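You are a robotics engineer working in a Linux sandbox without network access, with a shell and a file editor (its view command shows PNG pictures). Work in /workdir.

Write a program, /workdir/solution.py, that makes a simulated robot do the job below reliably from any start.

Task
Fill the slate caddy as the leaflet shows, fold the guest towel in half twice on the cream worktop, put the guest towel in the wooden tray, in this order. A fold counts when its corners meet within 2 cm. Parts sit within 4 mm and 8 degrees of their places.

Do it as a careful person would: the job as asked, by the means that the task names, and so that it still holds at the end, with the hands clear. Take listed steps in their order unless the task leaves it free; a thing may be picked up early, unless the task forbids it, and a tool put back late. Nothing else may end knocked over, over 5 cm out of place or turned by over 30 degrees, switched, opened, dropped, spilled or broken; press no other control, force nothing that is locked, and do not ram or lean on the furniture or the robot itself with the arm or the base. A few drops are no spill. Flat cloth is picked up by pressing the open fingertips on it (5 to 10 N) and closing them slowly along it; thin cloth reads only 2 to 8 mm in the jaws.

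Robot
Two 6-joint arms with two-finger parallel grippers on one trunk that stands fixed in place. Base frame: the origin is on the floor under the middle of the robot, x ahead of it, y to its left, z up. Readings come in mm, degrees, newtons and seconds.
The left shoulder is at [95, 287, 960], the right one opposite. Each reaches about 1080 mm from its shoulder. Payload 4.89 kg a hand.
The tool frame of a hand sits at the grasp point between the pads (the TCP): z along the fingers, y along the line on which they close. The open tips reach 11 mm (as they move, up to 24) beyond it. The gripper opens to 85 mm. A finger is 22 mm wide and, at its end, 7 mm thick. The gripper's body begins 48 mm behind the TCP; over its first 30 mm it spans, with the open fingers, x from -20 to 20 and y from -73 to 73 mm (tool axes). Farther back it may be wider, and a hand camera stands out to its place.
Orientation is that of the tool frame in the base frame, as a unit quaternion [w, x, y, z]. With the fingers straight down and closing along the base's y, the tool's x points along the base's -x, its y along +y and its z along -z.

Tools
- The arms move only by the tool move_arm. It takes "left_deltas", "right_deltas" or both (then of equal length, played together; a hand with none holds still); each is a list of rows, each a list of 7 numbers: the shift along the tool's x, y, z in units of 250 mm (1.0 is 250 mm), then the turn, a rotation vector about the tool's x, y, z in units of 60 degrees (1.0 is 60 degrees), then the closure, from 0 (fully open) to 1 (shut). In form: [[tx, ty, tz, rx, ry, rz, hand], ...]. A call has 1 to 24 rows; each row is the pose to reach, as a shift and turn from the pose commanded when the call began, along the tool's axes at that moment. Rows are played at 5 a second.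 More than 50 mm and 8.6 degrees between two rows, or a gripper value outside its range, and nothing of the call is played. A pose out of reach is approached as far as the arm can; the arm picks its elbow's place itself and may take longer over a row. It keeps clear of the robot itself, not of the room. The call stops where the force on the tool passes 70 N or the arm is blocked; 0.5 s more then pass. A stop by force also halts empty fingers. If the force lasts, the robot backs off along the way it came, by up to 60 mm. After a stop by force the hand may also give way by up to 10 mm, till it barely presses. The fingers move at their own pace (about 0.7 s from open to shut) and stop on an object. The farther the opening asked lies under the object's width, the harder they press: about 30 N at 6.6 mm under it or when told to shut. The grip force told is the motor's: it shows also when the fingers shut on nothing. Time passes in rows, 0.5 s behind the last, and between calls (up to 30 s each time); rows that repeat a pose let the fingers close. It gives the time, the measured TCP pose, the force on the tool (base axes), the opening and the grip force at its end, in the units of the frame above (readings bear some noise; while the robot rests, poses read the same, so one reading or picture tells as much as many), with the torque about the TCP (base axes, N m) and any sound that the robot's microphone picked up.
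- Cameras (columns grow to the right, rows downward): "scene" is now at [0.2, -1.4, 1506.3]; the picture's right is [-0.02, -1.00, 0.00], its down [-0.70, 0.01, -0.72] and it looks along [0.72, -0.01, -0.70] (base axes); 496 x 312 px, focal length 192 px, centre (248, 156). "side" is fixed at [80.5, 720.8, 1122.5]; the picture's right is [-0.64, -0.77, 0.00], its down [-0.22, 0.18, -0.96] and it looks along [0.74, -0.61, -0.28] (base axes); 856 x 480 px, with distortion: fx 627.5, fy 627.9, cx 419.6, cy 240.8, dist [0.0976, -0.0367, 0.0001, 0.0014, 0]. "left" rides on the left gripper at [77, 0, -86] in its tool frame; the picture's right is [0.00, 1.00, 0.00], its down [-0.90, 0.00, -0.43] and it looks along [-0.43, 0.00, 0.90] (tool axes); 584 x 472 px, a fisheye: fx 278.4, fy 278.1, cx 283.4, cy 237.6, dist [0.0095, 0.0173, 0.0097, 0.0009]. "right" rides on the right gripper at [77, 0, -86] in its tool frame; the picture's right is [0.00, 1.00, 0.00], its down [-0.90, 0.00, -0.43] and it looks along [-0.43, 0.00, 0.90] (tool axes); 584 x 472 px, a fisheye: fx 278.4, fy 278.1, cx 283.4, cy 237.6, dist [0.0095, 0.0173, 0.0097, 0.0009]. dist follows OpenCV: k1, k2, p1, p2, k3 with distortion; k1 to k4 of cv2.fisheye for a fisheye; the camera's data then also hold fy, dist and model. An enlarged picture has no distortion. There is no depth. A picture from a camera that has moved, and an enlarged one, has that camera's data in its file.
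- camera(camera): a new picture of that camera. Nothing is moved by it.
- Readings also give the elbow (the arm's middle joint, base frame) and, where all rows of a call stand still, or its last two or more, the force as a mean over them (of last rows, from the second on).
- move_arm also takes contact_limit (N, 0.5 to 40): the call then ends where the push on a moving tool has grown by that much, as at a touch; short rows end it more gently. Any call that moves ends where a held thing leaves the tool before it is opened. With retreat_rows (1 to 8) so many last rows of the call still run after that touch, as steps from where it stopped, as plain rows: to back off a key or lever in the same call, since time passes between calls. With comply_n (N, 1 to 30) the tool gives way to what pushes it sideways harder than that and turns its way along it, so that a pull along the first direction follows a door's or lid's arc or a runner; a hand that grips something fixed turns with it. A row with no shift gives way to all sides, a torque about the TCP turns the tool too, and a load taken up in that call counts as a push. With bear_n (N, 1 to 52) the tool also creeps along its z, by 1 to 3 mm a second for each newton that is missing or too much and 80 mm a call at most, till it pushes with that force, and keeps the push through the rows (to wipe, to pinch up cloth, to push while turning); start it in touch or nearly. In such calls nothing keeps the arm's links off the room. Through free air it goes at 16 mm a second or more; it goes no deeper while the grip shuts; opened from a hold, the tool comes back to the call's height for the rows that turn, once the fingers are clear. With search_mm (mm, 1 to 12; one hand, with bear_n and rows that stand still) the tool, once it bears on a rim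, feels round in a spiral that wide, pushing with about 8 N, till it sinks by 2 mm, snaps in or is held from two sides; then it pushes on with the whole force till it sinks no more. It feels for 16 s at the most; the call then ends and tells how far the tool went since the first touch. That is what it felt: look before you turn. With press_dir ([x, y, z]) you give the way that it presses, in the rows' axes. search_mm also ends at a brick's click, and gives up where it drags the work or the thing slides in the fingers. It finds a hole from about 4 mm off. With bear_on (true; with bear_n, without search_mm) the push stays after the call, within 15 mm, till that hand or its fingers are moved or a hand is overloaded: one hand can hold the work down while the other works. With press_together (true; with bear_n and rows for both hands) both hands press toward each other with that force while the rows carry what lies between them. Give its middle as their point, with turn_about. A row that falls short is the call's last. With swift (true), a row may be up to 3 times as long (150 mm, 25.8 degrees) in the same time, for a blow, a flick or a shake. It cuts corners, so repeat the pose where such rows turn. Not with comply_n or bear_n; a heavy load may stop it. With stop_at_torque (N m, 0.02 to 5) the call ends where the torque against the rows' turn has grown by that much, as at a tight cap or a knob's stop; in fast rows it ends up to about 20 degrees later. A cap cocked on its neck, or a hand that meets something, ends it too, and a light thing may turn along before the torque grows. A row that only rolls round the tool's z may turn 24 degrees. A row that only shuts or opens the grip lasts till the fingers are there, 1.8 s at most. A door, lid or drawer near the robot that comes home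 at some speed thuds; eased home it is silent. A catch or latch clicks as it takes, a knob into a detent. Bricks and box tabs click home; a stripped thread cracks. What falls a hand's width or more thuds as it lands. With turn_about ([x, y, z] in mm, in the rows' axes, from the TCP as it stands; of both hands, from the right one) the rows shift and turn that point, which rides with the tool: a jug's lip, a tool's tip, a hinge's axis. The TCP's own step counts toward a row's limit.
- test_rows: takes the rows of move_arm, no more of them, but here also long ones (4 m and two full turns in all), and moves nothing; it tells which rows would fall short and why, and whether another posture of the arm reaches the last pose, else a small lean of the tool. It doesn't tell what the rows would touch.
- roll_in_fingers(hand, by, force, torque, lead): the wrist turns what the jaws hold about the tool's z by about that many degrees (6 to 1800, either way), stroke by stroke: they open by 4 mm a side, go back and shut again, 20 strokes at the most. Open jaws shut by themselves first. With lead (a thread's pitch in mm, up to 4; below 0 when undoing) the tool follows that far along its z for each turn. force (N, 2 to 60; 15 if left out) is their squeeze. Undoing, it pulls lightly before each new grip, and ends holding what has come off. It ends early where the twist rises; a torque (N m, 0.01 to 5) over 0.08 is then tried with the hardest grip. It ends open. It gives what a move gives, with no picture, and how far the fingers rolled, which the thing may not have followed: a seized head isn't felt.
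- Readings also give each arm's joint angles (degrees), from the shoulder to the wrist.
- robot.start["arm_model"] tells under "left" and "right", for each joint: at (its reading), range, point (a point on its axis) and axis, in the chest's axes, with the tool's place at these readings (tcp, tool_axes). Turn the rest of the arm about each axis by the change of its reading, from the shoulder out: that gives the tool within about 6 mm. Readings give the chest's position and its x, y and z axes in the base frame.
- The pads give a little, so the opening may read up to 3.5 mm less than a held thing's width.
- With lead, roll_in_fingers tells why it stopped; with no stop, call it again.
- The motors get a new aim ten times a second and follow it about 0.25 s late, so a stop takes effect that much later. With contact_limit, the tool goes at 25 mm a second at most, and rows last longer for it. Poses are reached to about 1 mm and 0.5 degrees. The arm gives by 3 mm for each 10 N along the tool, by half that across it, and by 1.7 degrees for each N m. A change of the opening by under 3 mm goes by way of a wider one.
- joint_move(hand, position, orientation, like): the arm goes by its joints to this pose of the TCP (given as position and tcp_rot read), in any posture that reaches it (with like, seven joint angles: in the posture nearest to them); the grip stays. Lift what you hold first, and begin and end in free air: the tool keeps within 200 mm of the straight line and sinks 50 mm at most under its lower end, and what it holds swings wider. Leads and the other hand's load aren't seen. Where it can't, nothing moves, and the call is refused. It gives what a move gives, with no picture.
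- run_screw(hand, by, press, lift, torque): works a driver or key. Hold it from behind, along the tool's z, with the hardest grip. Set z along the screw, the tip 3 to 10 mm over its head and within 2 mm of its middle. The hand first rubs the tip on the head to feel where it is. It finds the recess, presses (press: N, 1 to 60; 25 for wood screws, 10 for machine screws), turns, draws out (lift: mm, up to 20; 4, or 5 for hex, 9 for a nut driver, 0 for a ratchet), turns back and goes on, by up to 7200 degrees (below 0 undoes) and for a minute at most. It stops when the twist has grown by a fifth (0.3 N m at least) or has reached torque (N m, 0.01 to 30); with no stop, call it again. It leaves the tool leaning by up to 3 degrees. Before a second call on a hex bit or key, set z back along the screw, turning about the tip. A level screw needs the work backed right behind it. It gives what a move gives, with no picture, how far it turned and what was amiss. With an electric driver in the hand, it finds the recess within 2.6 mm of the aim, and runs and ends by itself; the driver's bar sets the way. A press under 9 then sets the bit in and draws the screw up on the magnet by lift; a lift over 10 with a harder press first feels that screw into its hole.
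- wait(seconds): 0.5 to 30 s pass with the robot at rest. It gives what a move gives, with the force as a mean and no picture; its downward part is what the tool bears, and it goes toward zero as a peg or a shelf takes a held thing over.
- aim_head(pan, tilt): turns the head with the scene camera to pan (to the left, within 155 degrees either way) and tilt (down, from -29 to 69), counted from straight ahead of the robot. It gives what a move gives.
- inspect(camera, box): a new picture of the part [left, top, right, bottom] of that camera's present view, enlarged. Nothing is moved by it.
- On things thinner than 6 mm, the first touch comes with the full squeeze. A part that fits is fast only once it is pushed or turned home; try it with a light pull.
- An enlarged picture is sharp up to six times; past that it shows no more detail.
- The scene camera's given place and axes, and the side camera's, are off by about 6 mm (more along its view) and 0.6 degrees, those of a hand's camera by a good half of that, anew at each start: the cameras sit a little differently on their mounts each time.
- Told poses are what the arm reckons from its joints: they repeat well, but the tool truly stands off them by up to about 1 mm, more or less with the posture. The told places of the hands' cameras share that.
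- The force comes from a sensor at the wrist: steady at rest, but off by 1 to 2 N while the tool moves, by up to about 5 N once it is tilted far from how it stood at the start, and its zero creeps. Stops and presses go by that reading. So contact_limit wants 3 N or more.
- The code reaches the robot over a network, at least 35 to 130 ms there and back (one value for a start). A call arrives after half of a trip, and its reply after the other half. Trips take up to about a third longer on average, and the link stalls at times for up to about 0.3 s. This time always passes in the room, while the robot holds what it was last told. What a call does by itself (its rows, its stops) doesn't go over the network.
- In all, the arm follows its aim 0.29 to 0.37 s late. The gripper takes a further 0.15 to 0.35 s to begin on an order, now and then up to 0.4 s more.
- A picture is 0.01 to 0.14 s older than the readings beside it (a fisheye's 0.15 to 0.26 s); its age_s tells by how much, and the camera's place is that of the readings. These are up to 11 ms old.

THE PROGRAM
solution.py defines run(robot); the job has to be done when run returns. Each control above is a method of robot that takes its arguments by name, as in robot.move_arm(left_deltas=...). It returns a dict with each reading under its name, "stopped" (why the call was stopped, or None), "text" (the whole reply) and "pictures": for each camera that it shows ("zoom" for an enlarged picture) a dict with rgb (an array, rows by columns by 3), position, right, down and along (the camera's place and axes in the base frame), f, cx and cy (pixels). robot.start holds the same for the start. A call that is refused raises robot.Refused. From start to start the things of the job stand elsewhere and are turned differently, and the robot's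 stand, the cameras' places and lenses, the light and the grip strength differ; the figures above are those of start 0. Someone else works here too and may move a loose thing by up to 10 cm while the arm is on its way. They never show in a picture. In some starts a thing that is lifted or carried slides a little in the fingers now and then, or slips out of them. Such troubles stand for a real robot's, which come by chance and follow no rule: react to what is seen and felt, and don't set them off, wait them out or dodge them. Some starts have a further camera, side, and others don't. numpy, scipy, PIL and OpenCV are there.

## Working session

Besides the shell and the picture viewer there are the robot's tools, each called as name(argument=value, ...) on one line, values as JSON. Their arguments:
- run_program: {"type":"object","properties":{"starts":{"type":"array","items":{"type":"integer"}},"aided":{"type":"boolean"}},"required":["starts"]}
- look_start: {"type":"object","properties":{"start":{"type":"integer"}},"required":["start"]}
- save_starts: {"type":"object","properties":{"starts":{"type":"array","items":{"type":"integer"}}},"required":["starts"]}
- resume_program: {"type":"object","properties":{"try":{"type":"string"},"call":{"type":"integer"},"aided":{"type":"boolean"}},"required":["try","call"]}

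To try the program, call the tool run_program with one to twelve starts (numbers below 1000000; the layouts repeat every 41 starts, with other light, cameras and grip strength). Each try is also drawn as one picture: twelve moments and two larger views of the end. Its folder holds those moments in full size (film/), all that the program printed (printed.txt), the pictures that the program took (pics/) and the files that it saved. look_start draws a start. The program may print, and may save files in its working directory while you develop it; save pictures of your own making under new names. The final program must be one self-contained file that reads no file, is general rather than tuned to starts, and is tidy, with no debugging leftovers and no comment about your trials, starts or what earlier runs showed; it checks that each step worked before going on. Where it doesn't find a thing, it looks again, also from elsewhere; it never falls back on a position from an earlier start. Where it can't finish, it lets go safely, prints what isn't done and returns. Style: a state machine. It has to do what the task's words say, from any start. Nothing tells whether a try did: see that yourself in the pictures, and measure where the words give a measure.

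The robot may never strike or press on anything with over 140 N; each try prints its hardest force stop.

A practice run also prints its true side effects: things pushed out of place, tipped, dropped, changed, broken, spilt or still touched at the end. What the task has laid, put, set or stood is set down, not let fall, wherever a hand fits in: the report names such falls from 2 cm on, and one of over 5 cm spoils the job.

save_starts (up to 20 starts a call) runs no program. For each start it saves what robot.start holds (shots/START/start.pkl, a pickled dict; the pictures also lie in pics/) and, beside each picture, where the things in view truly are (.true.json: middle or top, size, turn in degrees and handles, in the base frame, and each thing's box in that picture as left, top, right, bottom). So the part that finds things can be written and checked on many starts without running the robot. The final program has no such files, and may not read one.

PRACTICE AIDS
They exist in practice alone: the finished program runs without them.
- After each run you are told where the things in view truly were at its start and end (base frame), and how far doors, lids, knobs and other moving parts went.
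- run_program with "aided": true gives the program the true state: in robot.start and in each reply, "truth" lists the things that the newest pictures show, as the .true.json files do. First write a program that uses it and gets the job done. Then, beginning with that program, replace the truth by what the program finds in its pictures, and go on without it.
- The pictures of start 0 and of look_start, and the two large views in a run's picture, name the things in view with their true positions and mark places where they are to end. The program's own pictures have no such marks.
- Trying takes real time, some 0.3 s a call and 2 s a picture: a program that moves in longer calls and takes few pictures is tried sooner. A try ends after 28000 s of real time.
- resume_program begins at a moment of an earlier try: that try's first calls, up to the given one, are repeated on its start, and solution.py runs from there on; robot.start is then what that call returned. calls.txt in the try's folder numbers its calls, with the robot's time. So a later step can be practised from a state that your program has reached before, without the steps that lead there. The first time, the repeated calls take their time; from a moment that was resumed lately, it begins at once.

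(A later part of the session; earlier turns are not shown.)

```bash
cd /workdir; cat > dev/summ.py <<'E'
import json,glob,pickle,numpy as np
def truth(s):
    T={}
    for f in glob.glob(f'/workdir/shots/{s}/pics/*.true.json'):
        for t in json.load(open(f))['things']: T[t['name']]=t
    return T
STD=['slate caddy','mini shampoo','mini conditioner','mini lotion','mini shower gel','guest soap','dental kit','guest towel','cream worktop','towel tray']
if __name__=='__main__':
  for s in range(60):
    T=truth(s); d=pickle.load(open(f'/workdir/shots/{s}/start.pkl','rb'))
    w=T.get('cream worktop'); tr=T.get('towel tray'); c=T['slate caddy']; tw=T['guest towel']
    print(s,'top',w and w['top'],'tray',tr and tr['top'][:2],'caddy',c['centre'][:2],c['yaw'],c['size'],'towel',tw['centre'][:2],[ (k,T[k].get('centre',T[k].get('top')),T[k]['size']) for k in T if k not in STD],[k for k in STD if k not in T], d['head pan, tilt'], d['left_position'], d['right_position'])
E
python3 dev/summ.py
```

```text
0 top [1005.0, 0.0, 740.0] tray [820.0, -335.0] caddy [807.0, 306.0] -85.0 [60.0, 270.0, 26.0] towel [853.0, -72.0] [] [] [-0.9, 44.1] [618.1, 428.9, 1048.1] [553.7, -86.2, 1017.3]
1 top [955.0, -100.0, 740.0] tray [770.0, -435.0] caddy [806.0, 118.0] -121.0 [60.0, 270.0, 26.0] towel [768.0, -175.0] [] [] [0.7, 45.7] [672.9, 368.8, 1042.6] [549.5, -113.4, 1016.2]
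2 top [1005.0, 0.0, 740.0] tray [820.0, -335.0] caddy [823.0, 234.0] 86.0 [60.0, 270.0, 26.0] towel [844.0, -16.0] [] [] [0.1, 42.0] [584.0, 441.5, 1073.5] [556.6, -67.1, 1066.7]
3 top [955.0, -100.0, 740.0] tray [770.0, -435.0] caddy [844.0, 64.0] -94.0 [60.0, 270.0, 26.0] towel [829.0, -149.0] [('wooden tray', [770.0, -435.0, 751.0], [190.0, 270.0, 22.0])] [] [4.9, 44.6] [602.1, 253.0, 1069.3] [668.1, -311.5, 1020.1]
4 top [955.0, 0.0, 740.0] tray [770.0, -335.0] caddy [760.0, 241.0] -99.0 [60.0, 270.0, 26.0] towel [797.0, 33.0] [('wooden tray', [770.0, -335.0, 751.0], [190.0, 270.0, 22.0])] [] [0.2, 44.0] [506.5, 412.5, 1046.0] [642.2, -75.6, 999.2]
5 top [955.0, 50.0, 740.0] tray [770.0, -285.0] caddy [815.0, 215.0] 87.0 [60.0, 270.0, 26.0] towel [790.0, -9.0] [('wooden tray', [770.0, -285.0, 751.0], [190.0, 270.0, 22.0]), ('leaflet', [1078.0, 267.0, 873.0], [420.0, 193.0, 265.0])] [] [-7.0, 44.4] [680.5, 377.5, 1003.6] [541.4, -144.2, 1066.9]
6 top [1005.0, 0.0, 740.0] tray [820.0, -335.0] caddy [814.0, 269.0] -89.0 [60.0, 270.0, 26.0] towel [852.0, -66.0] [] [] [-0.8, 43.1] [599.2, 445.5, 1017.3] [549.1, -110.8, 1067.8]
7 top [955.0, 50.0, 740.0] tray [770.0, -285.0] caddy [795.0, 320.0] -80.0 [60.0, 270.0, 26.0] towel [819.0, 3.0] [('wooden tray', [770.0, -285.0, 751.0], [190.0, 270.0, 22.0])] [] [-2.1, 45.3] [586.2, 503.1, 1048.8] [541.9, -143.4, 1044.5]
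8 top [955.0, 0.0, 740.0] tray [770.0, -335.0] caddy [722.0, 284.0] -3.0 [60.0, 270.0, 26.0] towel [822.0, -31.0] [('wooden tray', [770.0, -335.0, 751.0], [190.0, 270.0, 22.0])] [] [-0.3, 44.0] [577.5, 426.2, 988.6] [555.8, -72.5, 1014.1]
9 top [955.0, 0.0, 740.0] tray [770.0, -335.0] caddy [778.0, 229.0] 88.0 [60.0, 270.0, 26.0] towel [789.0, -63.0] [('wooden tray', [770.0, -335.0, 751.0], [190.0, 270.0, 22.0])] [] [0.4, 45.2] [603.9, 474.0, 1042.0] [552.4, -95.6, 998.7]
10 top [955.0, 0.0, 740.0] tray [770.0, -335.0] caddy [826.0, 204.0] 103.0 [60.0, 270.0, 26.0] towel [794.0, -16.0] [] [] [0.0, 45.0] [504.0, 364.1, 1033.6] [545.8, -127.9, 1090.1]
11 top [1005.0, -100.0, 740.0] tray [820.0, -435.0] caddy [874.0, 134.0] 73.0 [60.0, 270.0, 26.0] towel [805.0, -170.0] [] [] [1.9, 41.7] [571.2, 336.3, 1044.0] [538.5, -155.3, 1074.8]
12 top [1005.0, 0.0, 740.0] tray [820.0, -335.0] caddy [858.0, 205.0] -99.0 [60.0, 270.0, 26.0] towel [788.0, -55.0] [('wooden tray', [820.0, -335.0, 751.0], [190.0, 270.0, 22.0])] [] [-1.2, 42.9] [644.6, 426.8, 1013.3] [686.1, -174.6, 996.4]
13 top [955.0, 100.0, 740.0] tray [770.0, -235.0] caddy [780.0, 352.0] -94.0 [60.0, 270.0, 26.0] towel [815.0, 99.0] [('wooden tray', [770.0, -235.0, 751.0], [190.0, 270.0, 22.0])] [] [-0.8, 43.7] [500.6, 396.2, 1060.7] [548.1, -118.3, 992.6]
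14 top [955.0, -100.0, 740.0] tray [770.0, -435.0] caddy [824.0, 88.0] 88.0 [60.0, 270.0, 26.0] towel [794.0, -116.0] [] [] [6.0, 46.2] [593.7, 307.1, 1027.8] [512.0, -227.2, 1050.4]
15 top [955.0, -100.0, 740.0] tray [770.0, -435.0] caddy [812.0, 121.0] -65.0 [60.0, 270.0, 26.0] towel [769.0, -167.0] [('wooden tray', [770.0, -435.0, 751.0], [190.0, 270.0, 22.0])] [] [5.0, 46.0] [643.8, 275.6, 1062.9] [666.0, -241.6, 1057.2]
16 top [955.0, 100.0, 740.0] tray [770.0, -235.0] caddy [816.0, 335.0] 81.0 [60.0, 270.0, 26.0] towel [773.0, 53.0] [] [] [2.2, 43.4] [533.0, 495.6, 996.6] [560.4, -7.1, 1084.3]
17 top [955.0, 100.0, 740.0] tray [770.0, -235.0] caddy [776.0, 280.0] -81.0 [60.0, 270.0, 26.0] towel [755.0, 42.0] [('wooden tray', [770.0, -235.0, 751.0], [190.0, 270.0, 22.0])] [] [0.4, 44.5] [581.8, 500.0, 1036.9] [550.5, -103.5, 1036.9]
18 top [955.0, -100.0, 740.0] tray [770.0, -435.0] caddy [791.0, 136.0] 79.0 [60.0, 270.0, 26.0] towel [728.0, -157.0] [] [] [5.4, 44.2] [574.3, 329.2, 1033.7] [539.0, -152.8, 1024.7]
19 top [955.0, -50.0, 740.0] tray [770.0, -385.0] caddy [782.0, 165.0] -63.0 [60.0, 270.0, 26.0] towel [794.0, -66.0] [('wooden tray', [770.0, -385.0, 751.0], [190.0, 270.0, 22.0])] [] [8.0, 45.9] [528.3, 281.1, 1020.7] [574.9, -177.7, 1027.8]
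20 top [955.0, -100.0, 740.0] tray [770.0, -435.0] caddy [813.0, 189.0] -92.0 [60.0, 270.0, 26.0] towel [769.0, -98.0] [] [] [5.3, 45.7] [531.3, 307.7, 1016.5] [545.8, -126.6, 1047.1]
21 top [1005.0, 0.0, 740.0] tray [820.0, -335.0] caddy [810.0, 249.0] -73.0 [60.0, 270.0, 26.0] towel [817.0, -30.0] [] [] [-0.5, 42.4] [614.4, 414.1, 1041.3] [555.4, -72.5, 1072.4]
22 top [955.0, -100.0, 740.0] tray [770.0, -435.0] caddy [849.0, 155.0] 57.0 [60.0, 270.0, 26.0] towel [758.0, -118.0] [] [] [1.1, 43.0] [389.3, 645.6, 1022.9] [533.2, -171.9, 1088.7]
23 top [955.0, 100.0, 740.0] tray [770.0, -235.0] caddy [770.0, 345.0] 91.0 [60.0, 270.0, 26.0] towel [825.0, 24.0] [('wooden tray', [770.0, -235.0, 751.0], [190.0, 270.0, 22.0])] [] [0.9, 43.2] [489.8, 367.8, 1055.9] [553.3, -88.7, 1005.1]
24 top [955.0, -100.0, 740.0] tray [770.0, -435.0] caddy [828.0, 96.0] 80.0 [60.0, 270.0, 26.0] towel [794.0, -116.0] [('wooden tray', [770.0, -435.0, 751.0], [190.0, 270.0, 22.0])] [] [1.1, 43.6] [561.0, 335.9, 1039.9] [569.9, -269.7, 1076.1]
25 top None tray [770.0, -435.0] caddy [806.0, 182.0] -81.0 [60.0, 270.0, 26.0] towel [821.0, -128.0] [] ['cream worktop'] [1.9, 44.1] [376.0, 642.8, 1059.1] [547.7, -119.1, 1003.6]
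26 top [955.0, -100.0, 740.0] tray [770.0, -435.0] caddy [807.0, 91.0] -86.0 [60.0, 270.0, 26.0] towel [765.0, -146.0] [('wooden tray', [770.0, -435.0, 751.0], [190.0, 270.0, 22.0])] [] [0.7, 43.4] [713.6, 372.8, 1010.4] [609.8, -232.6, 1090.1]
27 top [955.0, -100.0, 740.0] tray [770.0, -435.0] caddy [800.0, 205.0] -90.0 [60.0, 270.0, 26.0] towel [839.0, -161.0] [('wooden tray', [770.0, -435.0, 751.0], [190.0, 270.0, 22.0])] [] [3.8, 43.3] [677.0, 373.5, 1006.1] [653.2, -173.8, 1014.8]
28 top [955.0, 0.0, 740.0] tray [770.0, -335.0] caddy [799.0, 212.0] -112.0 [60.0, 270.0, 26.0] towel [794.0, -16.0] [('wooden tray', [770.0, -335.0, 751.0], [190.0, 270.0, 22.0])] [] [-0.4, 43.6] [591.4, 469.3, 1024.5] [658.5, -205.2, 1049.3]
29 top [955.0, -100.0, 740.0] tray [770.0, -435.0] caddy [813.0, 102.0] 89.0 [60.0, 270.0, 26.0] towel [794.0, -116.0] [('wooden tray', [770.0, -435.0, 751.0], [190.0, 270.0, 22.0])] [] [4.7, 45.0] [517.8, 214.9, 1072.7] [611.7, -198.8, 1075.7]
30 top [955.0, -100.0, 740.0] tray [770.0, -435.0] caddy [816.0, 180.0] 70.0 [60.0, 270.0, 26.0] towel [758.0, -168.0] [] [] [4.5, 45.7] [675.4, 392.2, 986.7] [539.2, -155.1, 1025.7]
31 top [955.0, -100.0, 740.0] tray [770.0, -435.0] caddy [833.0, 166.0] -93.0 [60.0, 270.0, 26.0] towel [853.0, -162.0] [] [] [5.5, 43.5] [603.3, 350.8, 1087.4] [546.8, -122.1, 988.4]
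32 top [955.0, -100.0, 740.0] tray [770.0, -435.0] caddy [770.0, 177.0] -92.0 [60.0, 270.0, 26.0] towel [739.0, -110.0] [('wooden tray', [770.0, -435.0, 751.0], [190.0, 270.0, 22.0])] [] [5.3, 45.0] [586.3, 277.6, 1013.4] [601.5, -221.0, 1052.4]
33 top [1005.0, -50.0, 740.0] tray [820.0, -385.0] caddy [865.0, 250.0] -85.0 [60.0, 270.0, 26.0] towel [870.0, -55.0] [('wooden tray', [820.0, -385.0, 751.0], [190.0, 270.0, 22.0])] [] [3.8, 42.2] [552.8, 367.2, 1010.3] [705.9, -288.8, 998.8]
34 top [955.0, 100.0, 740.0] tray [770.0, -235.0] caddy [802.0, 391.0] 89.0 [60.0, 270.0, 26.0] towel [860.0, 46.0] [('wooden tray', [770.0, -235.0, 751.0], [190.0, 270.0, 22.0])] [] [2.0, 45.3] [323.2, 714.7, 1051.4] [559.2, -33.7, 1086.0]
35 top [955.0, 0.0, 740.0] tray [770.0, -335.0] caddy [770.0, 275.0] -90.0 [60.0, 270.0, 26.0] towel [777.0, -33.0] [('wooden tray', [770.0, -335.0, 751.0], [190.0, 270.0, 22.0])] [] [-0.4, 44.3] [552.8, 315.1, 1076.4] [581.4, -121.5, 996.5]
36 top [955.0, 50.0, 740.0] tray [770.0, -285.0] caddy [773.0, 243.0] 92.0 [60.0, 270.0, 26.0] towel [759.0, 0.0] [('wooden tray', [770.0, -285.0, 751.0], [190.0, 270.0, 22.0])] [] [-2.4, 44.1] [603.6, 420.2, 1026.9] [555.7, -71.6, 1044.3]
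37 top [955.0, -100.0, 740.0] tray [770.0, -435.0] caddy [775.0, 200.0] -90.0 [60.0, 270.0, 26.0] towel [822.0, -151.0] [('wooden tray', [770.0, -435.0, 751.0], [190.0, 270.0, 22.0])] [] [1.3, 44.0] [376.1, 647.4, 989.7] [535.6, -164.6, 994.3]
38 top [955.0, -100.0, 740.0] tray [770.0, -435.0] caddy [789.0, 105.0] -78.0 [60.0, 270.0, 26.0] towel [771.0, -101.0] [] [] [2.0, 42.9] [376.4, 627.8, 1043.9] [535.5, -165.7, 1078.1]
39 top [955.0, -100.0, 740.0] tray [770.0, -435.0] caddy [811.0, 86.0] 81.0 [60.0, 270.0, 26.0] towel [794.0, -116.0] [('wooden tray', [770.0, -435.0, 751.0], [190.0, 270.0, 22.0])] [] [2.9, 42.3] [629.3, 259.6, 1002.5] [669.9, -276.0, 1033.5]
40 top [955.0, 50.0, 740.0] tray [770.0, -285.0] caddy [819.0, 309.0] 54.0 [60.0, 270.0, 26.0] towel [806.0, -37.0] [('wooden tray', [770.0, -285.0, 751.0], [190.0, 270.0, 22.0])] [] [-1.9, 43.9] [567.0, 465.5, 1058.5] [560.0, -24.6, 997.5]
41 top [1005.0, 0.0, 740.0] tray [820.0, -335.0] caddy [807.0, 306.0] -85.0 [60.0, 270.0, 26.0] towel [853.0, -72.0] [('wooden tray', [820.0, -335.0, 751.0], [190.0, 270.0, 22.0])] [] [0.1, 42.3] [376.2, 666.7, 1046.3] [552.5, -94.7, 1009.5]
42 top [955.0, -100.0, 740.0] tray [770.0, -435.0] caddy [806.0, 118.0] -121.0 [60.0, 270.0, 26.0] towel [768.0, -175.0] [('wooden tray', [770.0, -435.0, 751.0], [190.0, 270.0, 22.0])] [] [1.5, 42.7] [645.3, 368.2, 1034.7] [567.2, -180.1, 1014.5]
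43 top [1005.0, 0.0, 740.0] tray [820.0, -335.0] caddy [823.0, 234.0] 86.0 [60.0, 270.0, 26.0] towel [844.0, -16.0] [('wooden tray', [820.0, -335.0, 751.0], [190.0, 270.0, 22.0])] [] [-1.9, 43.2] [652.9, 395.0, 985.5] [550.8, -105.7, 988.8]
44 top [955.0, -100.0, 740.0] tray [770.0, -435.0] caddy [844.0, 64.0] -94.0 [60.0, 270.0, 26.0] towel [829.0, -149.0] [('wooden tray', [770.0, -435.0, 751.0], [190.0, 270.0, 22.0])] [] [2.3, 44.2] [683.3, 331.0, 982.5] [667.3, -250.4, 1035.7]
45 top [955.0, 0.0, 740.0] tray [770.0, -335.0] caddy [760.0, 241.0] -99.0 [60.0, 270.0, 26.0] towel [797.0, 33.0] [] [] [1.3, 43.4] [507.0, 399.4, 1065.8] [555.4, -74.0, 1088.2]
46 top [955.0, 50.0, 740.0] tray [770.0, -285.0] caddy [815.0, 215.0] 87.0 [60.0, 270.0, 26.0] towel [790.0, -9.0] [('wooden tray', [770.0, -285.0, 751.0], [190.0, 270.0, 22.0])] [] [-5.5, 45.4] [665.9, 377.2, 1034.4] [553.8, -87.4, 1041.5]
47 top [1005.0, 0.0, 740.0] tray [820.0, -335.0] caddy [814.0, 269.0] -89.0 [60.0, 270.0, 26.0] towel [852.0, -66.0] [('wooden tray', [820.0, -335.0, 751.0], [190.0, 270.0, 22.0])] [] [0.2, 42.2] [663.0, 375.4, 1053.8] [606.6, -92.1, 1023.1]
48 top [955.0, 50.0, 740.0] tray [770.0, -285.0] caddy [795.0, 320.0] -80.0 [60.0, 270.0, 26.0] towel [819.0, 3.0] [('wooden tray', [770.0, -285.0, 751.0], [190.0, 270.0, 22.0])] [] [-1.8, 44.1] [657.6, 388.4, 1078.7] [580.5, -122.6, 1015.1]
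49 top [955.0, 0.0, 740.0] tray [770.0, -335.0] caddy [722.0, 284.0] -3.0 [60.0, 270.0, 26.0] towel [822.0, -31.0] [('wooden tray', [770.0, -335.0, 751.0], [190.0, 270.0, 22.0])] [] [0.2, 42.9] [366.2, 675.5, 994.0] [590.8, -86.8, 1065.8]
50 top [955.0, 0.0, 740.0] tray [770.0, -335.0] caddy [778.0, 229.0] 88.0 [60.0, 270.0, 26.0] towel [789.0, -63.0] [('wooden tray', [770.0, -335.0, 751.0], [190.0, 270.0, 22.0])] [] [-0.7, 44.7] [614.4, 484.2, 1068.6] [548.3, -114.6, 991.6]
51 top [955.0, 0.0, 740.0] tray [770.0, -335.0] caddy [826.0, 204.0] 103.0 [60.0, 270.0, 26.0] towel [794.0, -16.0] [] [] [1.9, 46.6] [352.4, 676.2, 1023.4] [556.5, -66.9, 1036.8]
52 top [1005.0, -100.0, 740.0] tray [820.0, -435.0] caddy [874.0, 134.0] 73.0 [60.0, 270.0, 26.0] towel [805.0, -170.0] [('wooden tray', [820.0, -435.0, 751.0], [190.0, 270.0, 22.0])] [] [4.3, 43.5] [387.4, 630.3, 1006.8] [629.0, -181.8, 1000.8]
53 top [1005.0, 0.0, 740.0] tray [820.0, -335.0] caddy [858.0, 205.0] -99.0 [60.0, 270.0, 26.0] towel [788.0, -55.0] [('wooden tray', [820.0, -335.0, 751.0], [190.0, 270.0, 22.0])] [] [0.5, 43.5] [528.1, 363.3, 1029.7] [625.0, -219.0, 1008.1]
54 top [955.0, 100.0, 740.0] tray [770.0, -235.0] caddy [780.0, 352.0] -94.0 [60.0, 270.0, 26.0] towel [815.0, 99.0] [('wooden tray', [770.0, -235.0, 751.0], [190.0, 270.0, 22.0])] [] [-2.6, 44.2] [634.8, 489.7, 993.2] [559.1, -40.8, 1070.5]
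55 top [955.0, -100.0, 740.0] tray [770.0, -435.0] caddy [824.0, 88.0] 88.0 [60.0, 270.0, 26.0] towel [794.0, -116.0] [('wooden tray', [770.0, -435.0, 751.0], [190.0, 270.0, 22.0])] [] [0.6, 43.0] [608.8, 260.7, 1026.9] [606.0, -216.9, 990.3]
56 top [955.0, -100.0, 740.0] tray [770.0, -435.0] caddy [812.0, 121.0] -65.0 [60.0, 270.0, 26.0] towel [769.0, -167.0] [] [] [4.1, 34.3] [695.4, 311.8, 1043.0] [520.9, -206.8, 1081.9]
57 top [955.0, 100.0, 740.0] tray [770.0, -235.0] caddy [816.0, 335.0] 81.0 [60.0, 270.0, 26.0] towel [773.0, 53.0] [('wooden tray', [770.0, -235.0, 751.0], [190.0, 270.0, 22.0])] [] [2.8, 46.7] [343.4, 706.0, 985.2] [558.4, -48.7, 1054.3]
58 top [955.0, 100.0, 740.0] tray [770.0, -235.0] caddy [776.0, 280.0] -81.0 [60.0, 270.0, 26.0] towel [755.0, 42.0] [('wooden tray', [770.0, -235.0, 751.0], [190.0, 270.0, 22.0])] [] [1.3, 45.6] [574.1, 492.5, 1029.2] [559.2, -42.5, 1017.3]
59 top [955.0, -100.0, 740.0] tray [770.0, -435.0] caddy [791.0, 137.0] 79.0 [60.0, 270.0, 26.0] towel [728.0, -157.0] [] [] [2.1, 43.3] [643.2, 354.2, 992.3] [536.5, -162.4, 1079.6]
```

```bash
cd /workdir; python3 -c "
from PIL import Image
ims=[Image.open(f'shots/{s}/pics/000_side.png') for s in range(1,9)]
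W=Image.new('RGB',(856*2,480*4))
for i,m in enumerate(ims): W.paste(m,((i%2)*856,(i//2)*480))
W.save('out/m.png')
ims=[Image.open(f'shots/{s}/pics/000_scene.png') for s in range(0,12)]
W=Image.new('RGB',(496*3,312*4))
for i,m in enumerate(ims): W.paste(m,((i%3)*496,(i//3)*312))
W.save('out/m2.png')
"
```

```text
(no output)
```

View /workdir/out/m.png

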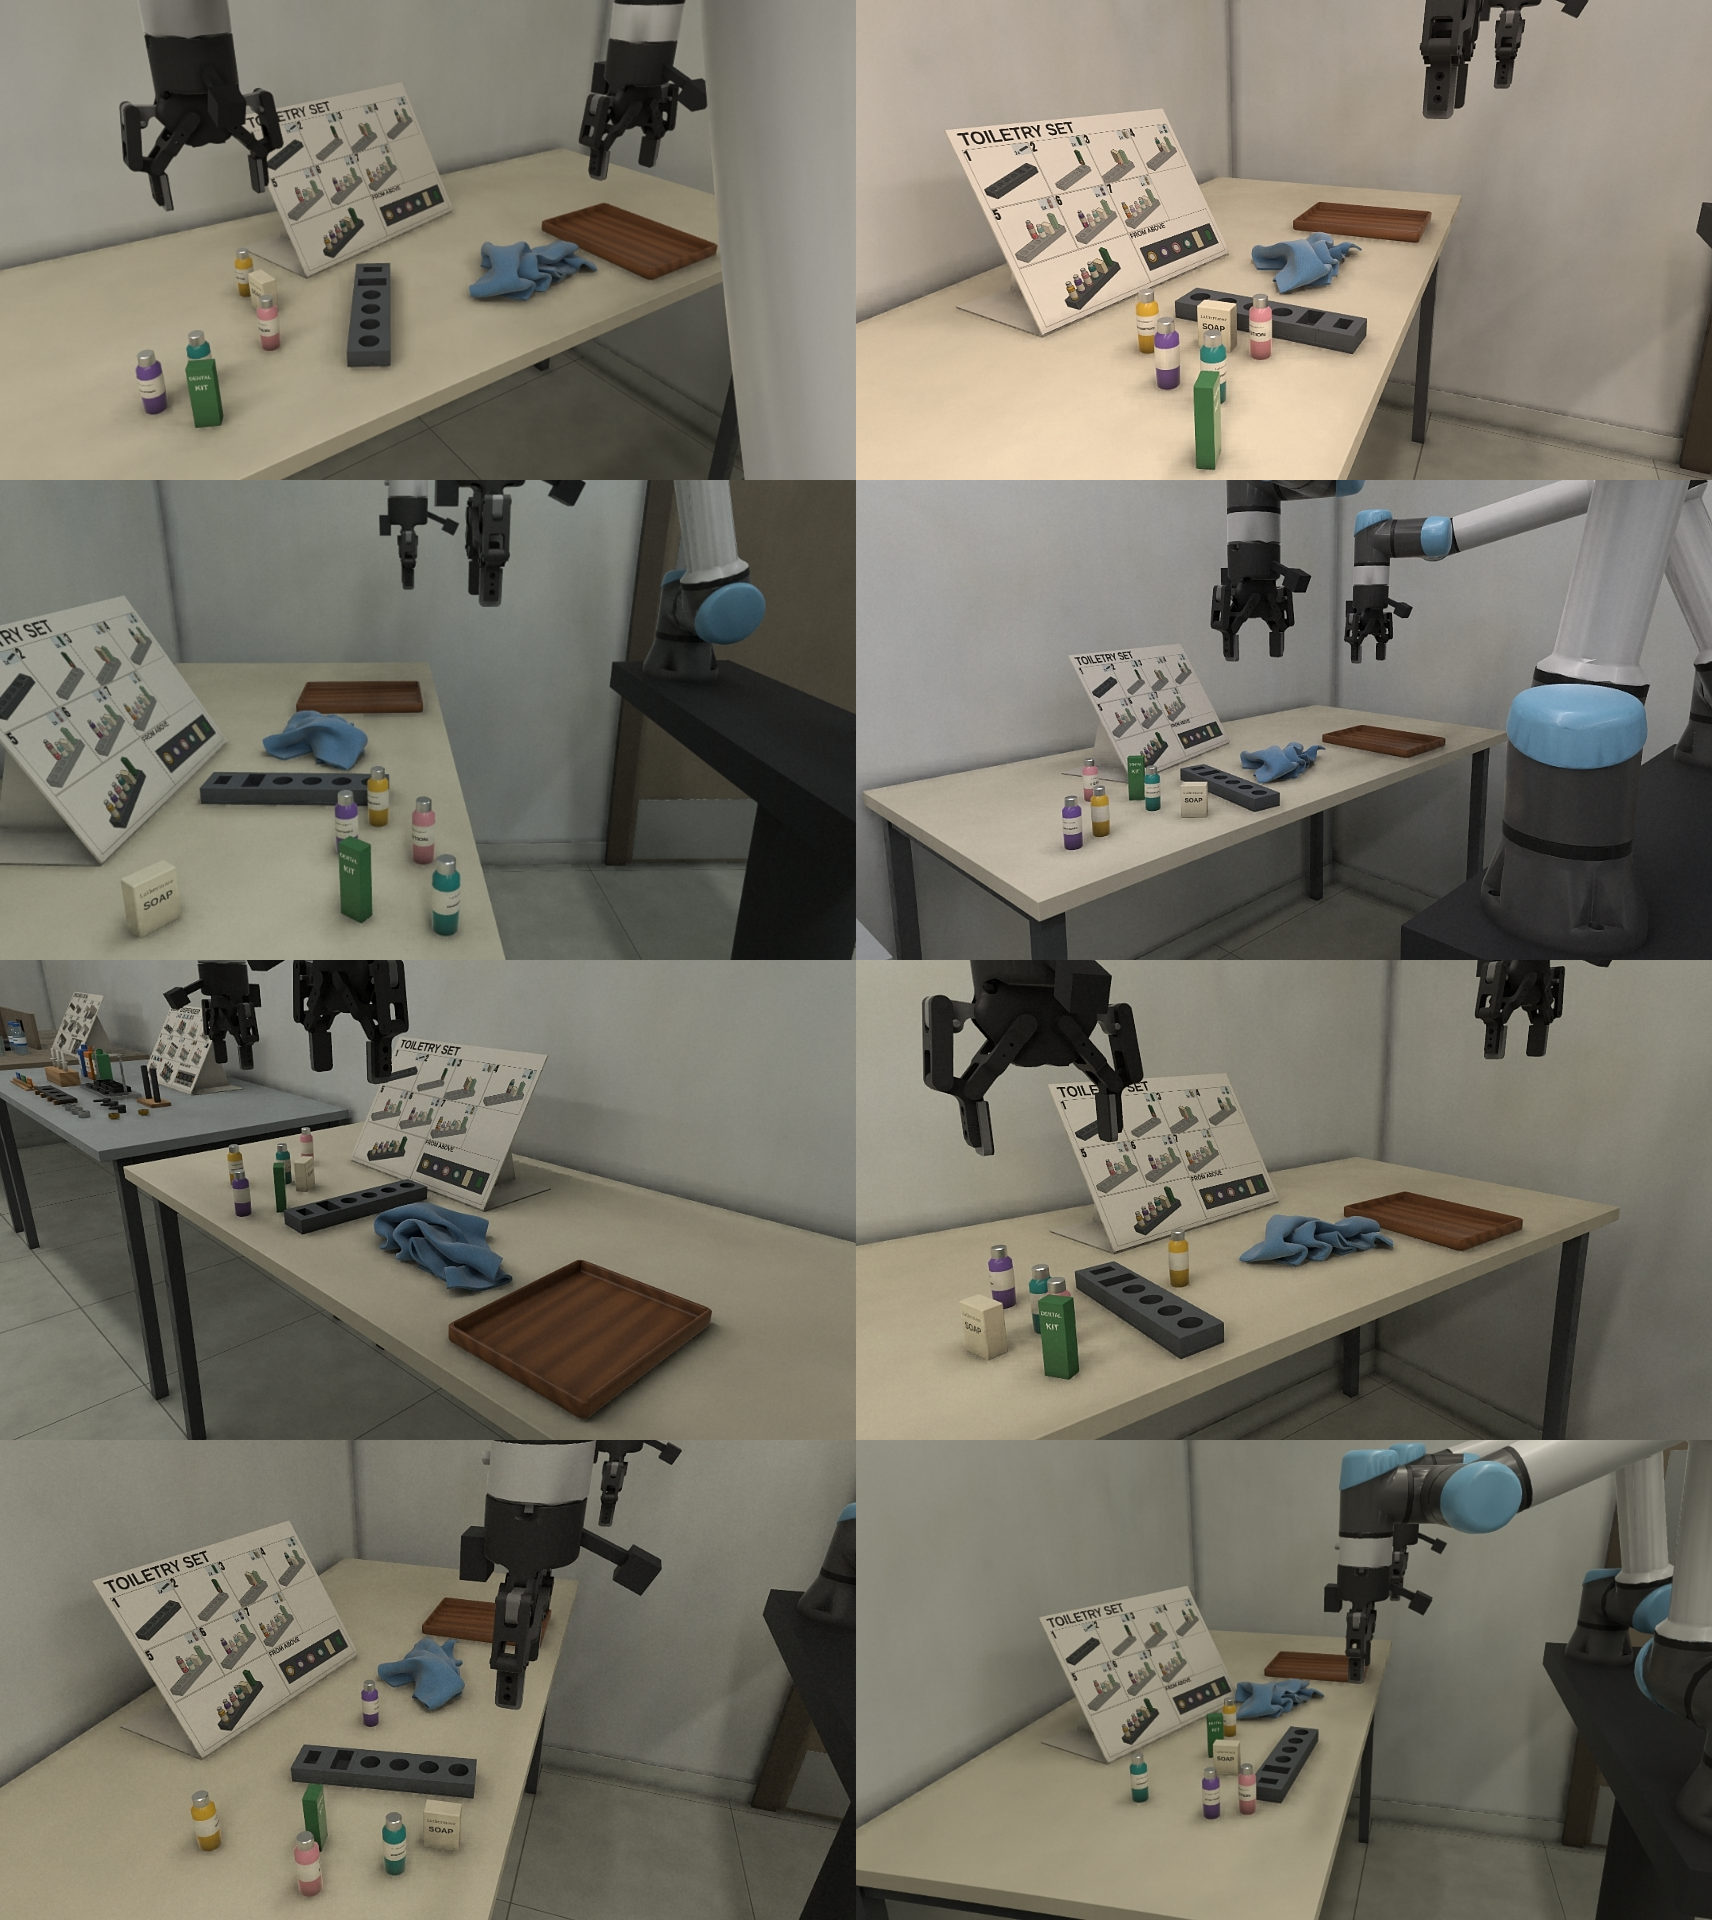

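View /workdir/out/m2.png

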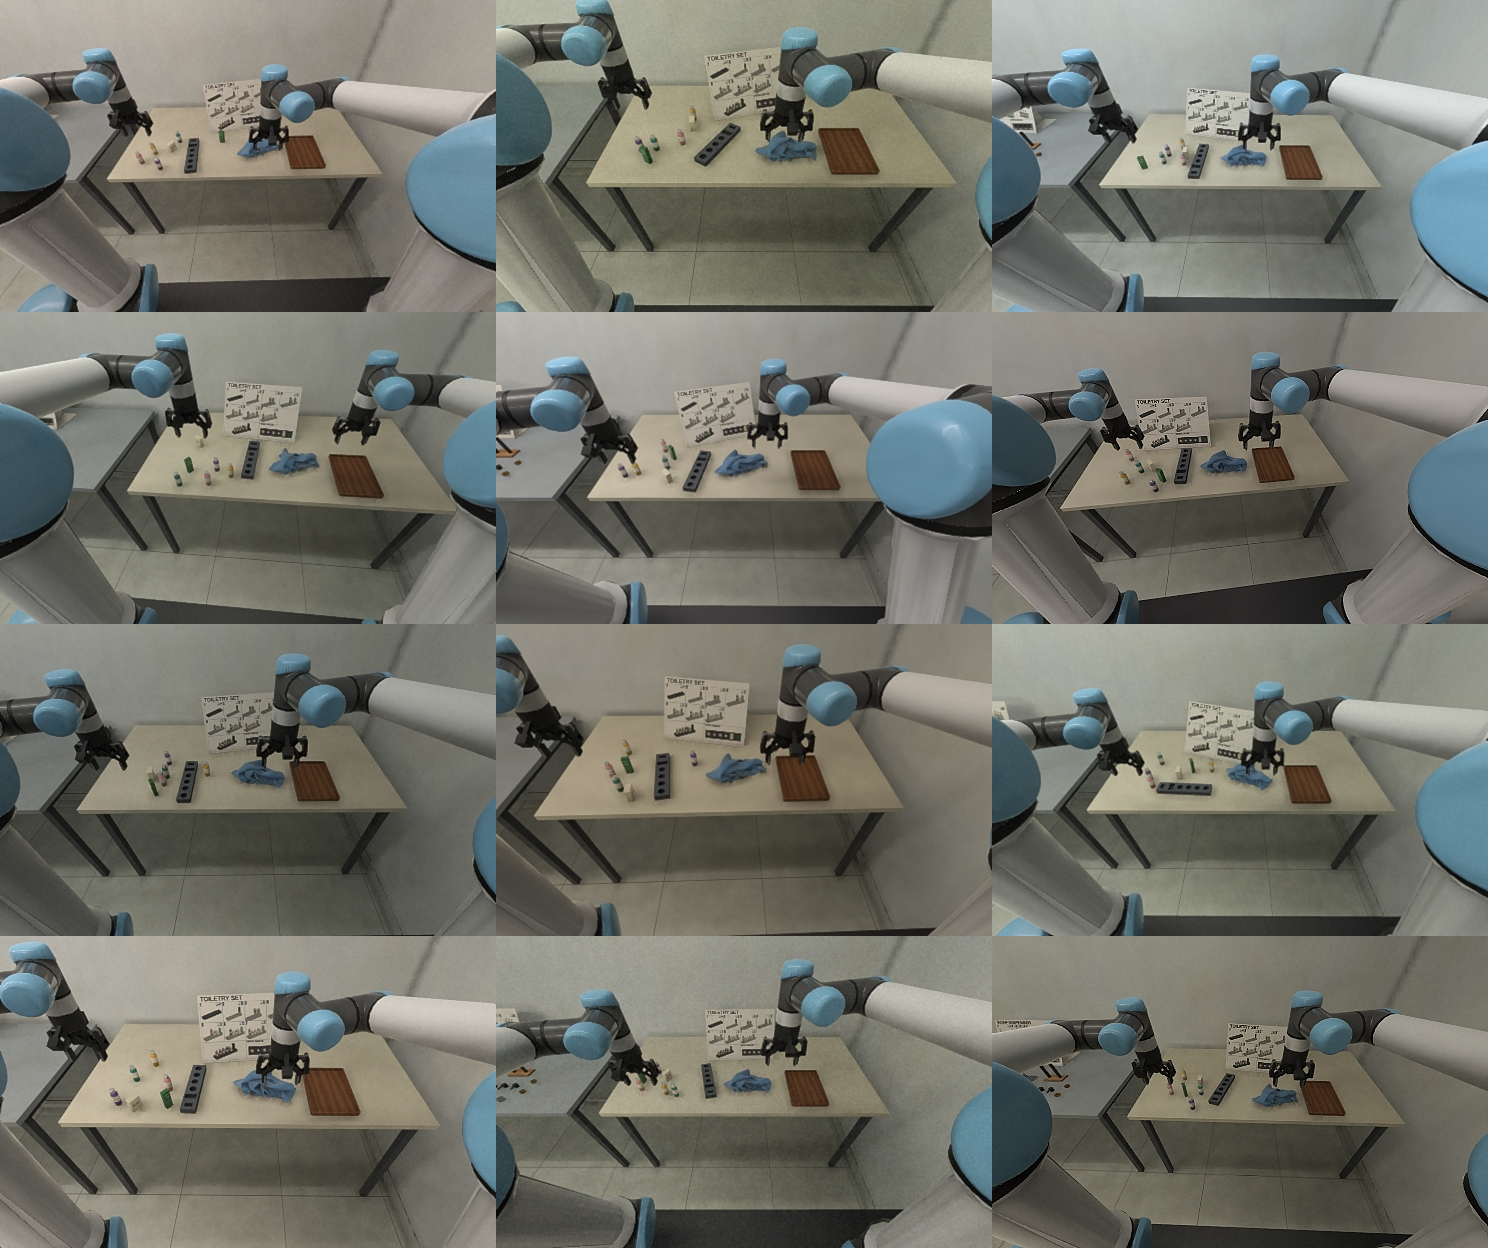

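```bash
cd /workdir; cat > solution.py <<'E'
import numpy as np, pickle, time, os, sys
from scipy.spatial.transform import Rotation as Rot
def run(robot):
    s=robot.start
    print(s.keys()); print(dir(robot))
    print(s.get('truth'))
    def Rq(q): return Rot.from_quat([q[1],q[2],q[3],q[0]]).as_matrix()
    def rows(hand,r,p,R,g):
        p0=np.array(r[hand+'_position']);R0=Rq(r[hand+'_tcp_rot'])
        d=R0.T@(np.array(p)-p0); w=Rot.from_matrix(R0.T@R).as_rotvec(degrees=True)
        n=int(max(1,np.ceil(np.linalg.norm(d)/45),np.ceil(np.linalg.norm(w)/8)))
        return [list(np.r_[d*k/n/250,w*k/n/60,g]) for k in range(1,n+1)]
    D=np.diag([-1.,1,-1])
    t=time.time()
    r=robot.move_arm(right_deltas=rows('right',s,[550,-500,1100],D,0))
    print(time.time()-t, r.keys(), r['text'], r['pictures'].keys())
    r=robot.move_arm(left_deltas=rows('left',r,[500,600,1100],D,0))
    print(r['text'])
    z=robot.inspect(camera='scene',box=[195,75,285,135]); print(z['text'], {k:(v if k!='rgb' else v.shape) for k,v in z['pictures']['zoom'].items()})
    z=robot.inspect(camera='scene',box=[120,115,220,185]); print(z['text'], {k:(v if k!='rgb' else v.shape) for k,v in z['pictures']['zoom'].items()})
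    z=robot.inspect(camera='scene',box=[210,115,330,185]); print(z['text'], {k:(v if k!='rgb' else v.shape) for k,v in z['pictures']['zoom'].items()})
    z=robot.inspect(camera='scene',box=[100,70,400,200]); print(z['text'], {k:(v if k!='rgb' else v.shape) for k,v in z['pictures']['zoom'].items()})
    R=Rot.from_euler('y',-35,degrees=True).as_matrix()@D
    r=robot.move_arm(right_deltas=rows('right',r,[800,30,1000],R,0))
    print(r['text'])
    z=robot.camera(camera='right'); print(z['text'], z.keys())
    z=robot.inspect(camera='right',box=[100,50,480,350]); print(z['text'], {k:(v if k!='rgb' else v.shape) for k,v in z['pictures']['zoom'].items()})
    z=robot.inspect(camera='right',box=[200,150,380,300]); print(z['text'], {k:(v if k!='rgb' else v.shape) for k,v in z['pictures']['zoom'].items()})
    print(z.get('truth'))
    print(robot.test_rows(right_deltas=[[0,0,1,0,0,0,0],[-2,0,1,0,0,0,0]]))
E
```

```text
(no output)
```

run_program(starts=[0], aided=true)

```text
start 0: the program ran to its end; ended at 10 s after 11 calls; force stops 0; side effects: none; picture: runs/004_start0/film.png
truly, at the start (base frame, mm): slate caddy middle [807.0, 306.0, 753.0], turned -85.0 degrees; mini shampoo middle [830.0, 526.0, 780.0], turned 172.0 degrees; mini conditioner middle [709.0, 460.0, 780.0], turned 136.0 degrees; mini lotion middle [757.0, 576.0, 780.0], turned -74.0 degrees; mini shower gel middle [936.0, 408.0, 780.0], turned 3.0 degrees; guest soap middle [857.0, 432.0, 770.0], turned -27.0 degrees; dental kit middle [928.0, 143.0, 782.0], turned -108.0 degrees; guest towel middle [853.0, -72.0, 762.0], its own corners [[858.0, 17.0, 743.0], [818.0, -114.0, 743.0], [831.0, -202.0, 752.0], [909.0, -4.0, 744.0]], 25% lying open; cream worktop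 top [1005.0, 0.0, 740.0], turned -90.0 degrees; towel tray top [820.0, -335.0, 746.0], turned -90.0 degrees
truly, at the end (base frame, mm): slate caddy middle [807.0, 306.0, 753.0], turned -85.0 degrees; mini shampoo middle [830.0, 526.0, 780.0], turned 172.0 degrees; mini conditioner middle [709.0, 460.0, 780.0], turned 136.0 degrees; mini lotion middle [757.0, 576.0, 780.0], turned -74.0 degrees; mini shower gel middle [936.0, 408.0, 780.0], turned 3.0 degrees; guest soap middle [857.0, 432.0, 770.0], turned -27.0 degrees; dental kit middle [928.0, 143.0, 782.0], turned -108.0 degrees; guest towel middle [853.0, -72.0, 762.0], its own corners [[858.0, 17.0, 743.0], [818.0, -114.0, 743.0], [831.0, -202.0, 752.0], [909.0, -4.0, 744.0]], 25% lying open; cream worktop top [1005.0, 0.0, 740.0], turned -90.0 degrees; towel tray top [820.0, -335.0, 746.0], turned -90.0 degrees; leaflet middle [1157.0, 40.0, 873.0], turned -77.0 degrees; wooden tray middle [820.0, -335.0, 751.0], turned -90.0 degrees
ize': [178.0, 258.0], 'yaw': -90.0}, {'name': 'leaflet', 'centre': [1157.0, 40.0, 873.0], 'size': [420.0, 193.0, 265.0], 'yaw': -77.0, 'tilt': 0, 'foot_top_z': [740.0, 1005.0]}, {'name': 'wooden tray', 'centre': [820.0, -335.0, 751.0], 'size': [190.0, 270.0, 22.0], 'yaw': -90.0, 'tilt': 0, 'foot_top_z': [740.0, 762.0]}]
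{'stopped': None, 'text': 'right hand would fall short: row 2 (row 2: joint 3 at its end (1 is at the shoulder); short by 441.0 mm and 0.0 degrees; no clear posture reaches the last pose from here)', 'right hand would fall short': 'row 2 (row 2: joint 3 at its end (1 is at the shoulder); short by 441.0 mm and 0.0 degrees; no clear posture reaches the last pose from here)', 'truth': [{'name': 'slate caddy', 'centre': [807.0, 306.0, 753.0], 'size': [60.0, 270.0, 26.0], 'yaw': -85.0, 'tilt': 0, 'foot_top_z': [740.0, 766.0]}, {'name': 'mini shampoo', 'centre': [830.0, 526.0, 780.0], 'size': [28.0, 28.0, 81.0], 'yaw': 172.0, 'tilt': 0, 'foot_top_z': [740.0, 821.0]}, {'name': 'mini conditioner', 'centre': [709.0, 460.0, 780.0], 'size': [28.0, 28.0, 81.0], 'yaw': 136.0, 'tilt': 0, 'foot_top_z': [740.0, 821.0]}, {'name': 'mini lotion', 'centre': [757.0, 576.0, 780.0], 'size': [28.0, 28.0, 81.0], 'yaw': -74.0, 'tilt': 0, 'foot_top_z': [740.0, 821.0]}, {'name': 'mini shower gel', 'centre': [936.0, 408.0, 780.0], 'size': [28.0, 28.0, 81.0], 'yaw': 3.0, 'tilt': 0, 'foot_top_z': [740.0, 821.0]}, {'name': 'guest soap', 'centre': [857.0, 432.0, 770.0], 'size': [46.0, 24.0, 60.0], 'yaw': -27.0, 'tilt': 0, 'foot_top_z': [740.0, 800.0]}, {'name': 'dental kit', 'centre': [928.0, 143.0, 782.0], 'size': [30.0, 18.0, 85.0], 'yaw': -108.0, 'tilt': 0, 'foot_top_z': [740.0, 825.0]}, {'name': 'guest towel', 'centre': [853.0, -72.0, 762.0], 'corners': [[931.0, -187.0, 743.0], [818.0, 44.0, 750.0], [789.0, 23.0, 756.0], [831.0, -202.0, 752.0]], 'top_z': 807.0, 'own_corners': [[858.0, 17.0, 743.0], [818.0, -114.0, 743.0], [831.0, -202.0, 752.0], [909.0, -4.0, 744.0]], 'lies_open': 0.25}, {'name': 'cream worktop', 'top': [1005.0, 0.0, 740.0], 'size': [1420.0, 700.0], 'yaw': -90.0}, {'name': 'towel tray',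 'top': [820.0, -335.0, 746.0], 'size': [178.0, 258.0], 'yaw': -90.0}, {'name': 'leaflet', 'centre': [1157.0, 40.0, 873.0], 'size': [420.0, 193.0, 265.0], 'yaw': -77.0, 'tilt': 0, 'foot_top_z': [740.0, 1005.0]}, {'name': 'wooden tray', 'centre': [820.0, -335.0, 751.0], 'size': [190.0, 270.0, 22.0], 'yaw': -90.0, 'tilt': 0, 'foot_top_z': [740.0, 762.0]}], 'pictures': {}}
```

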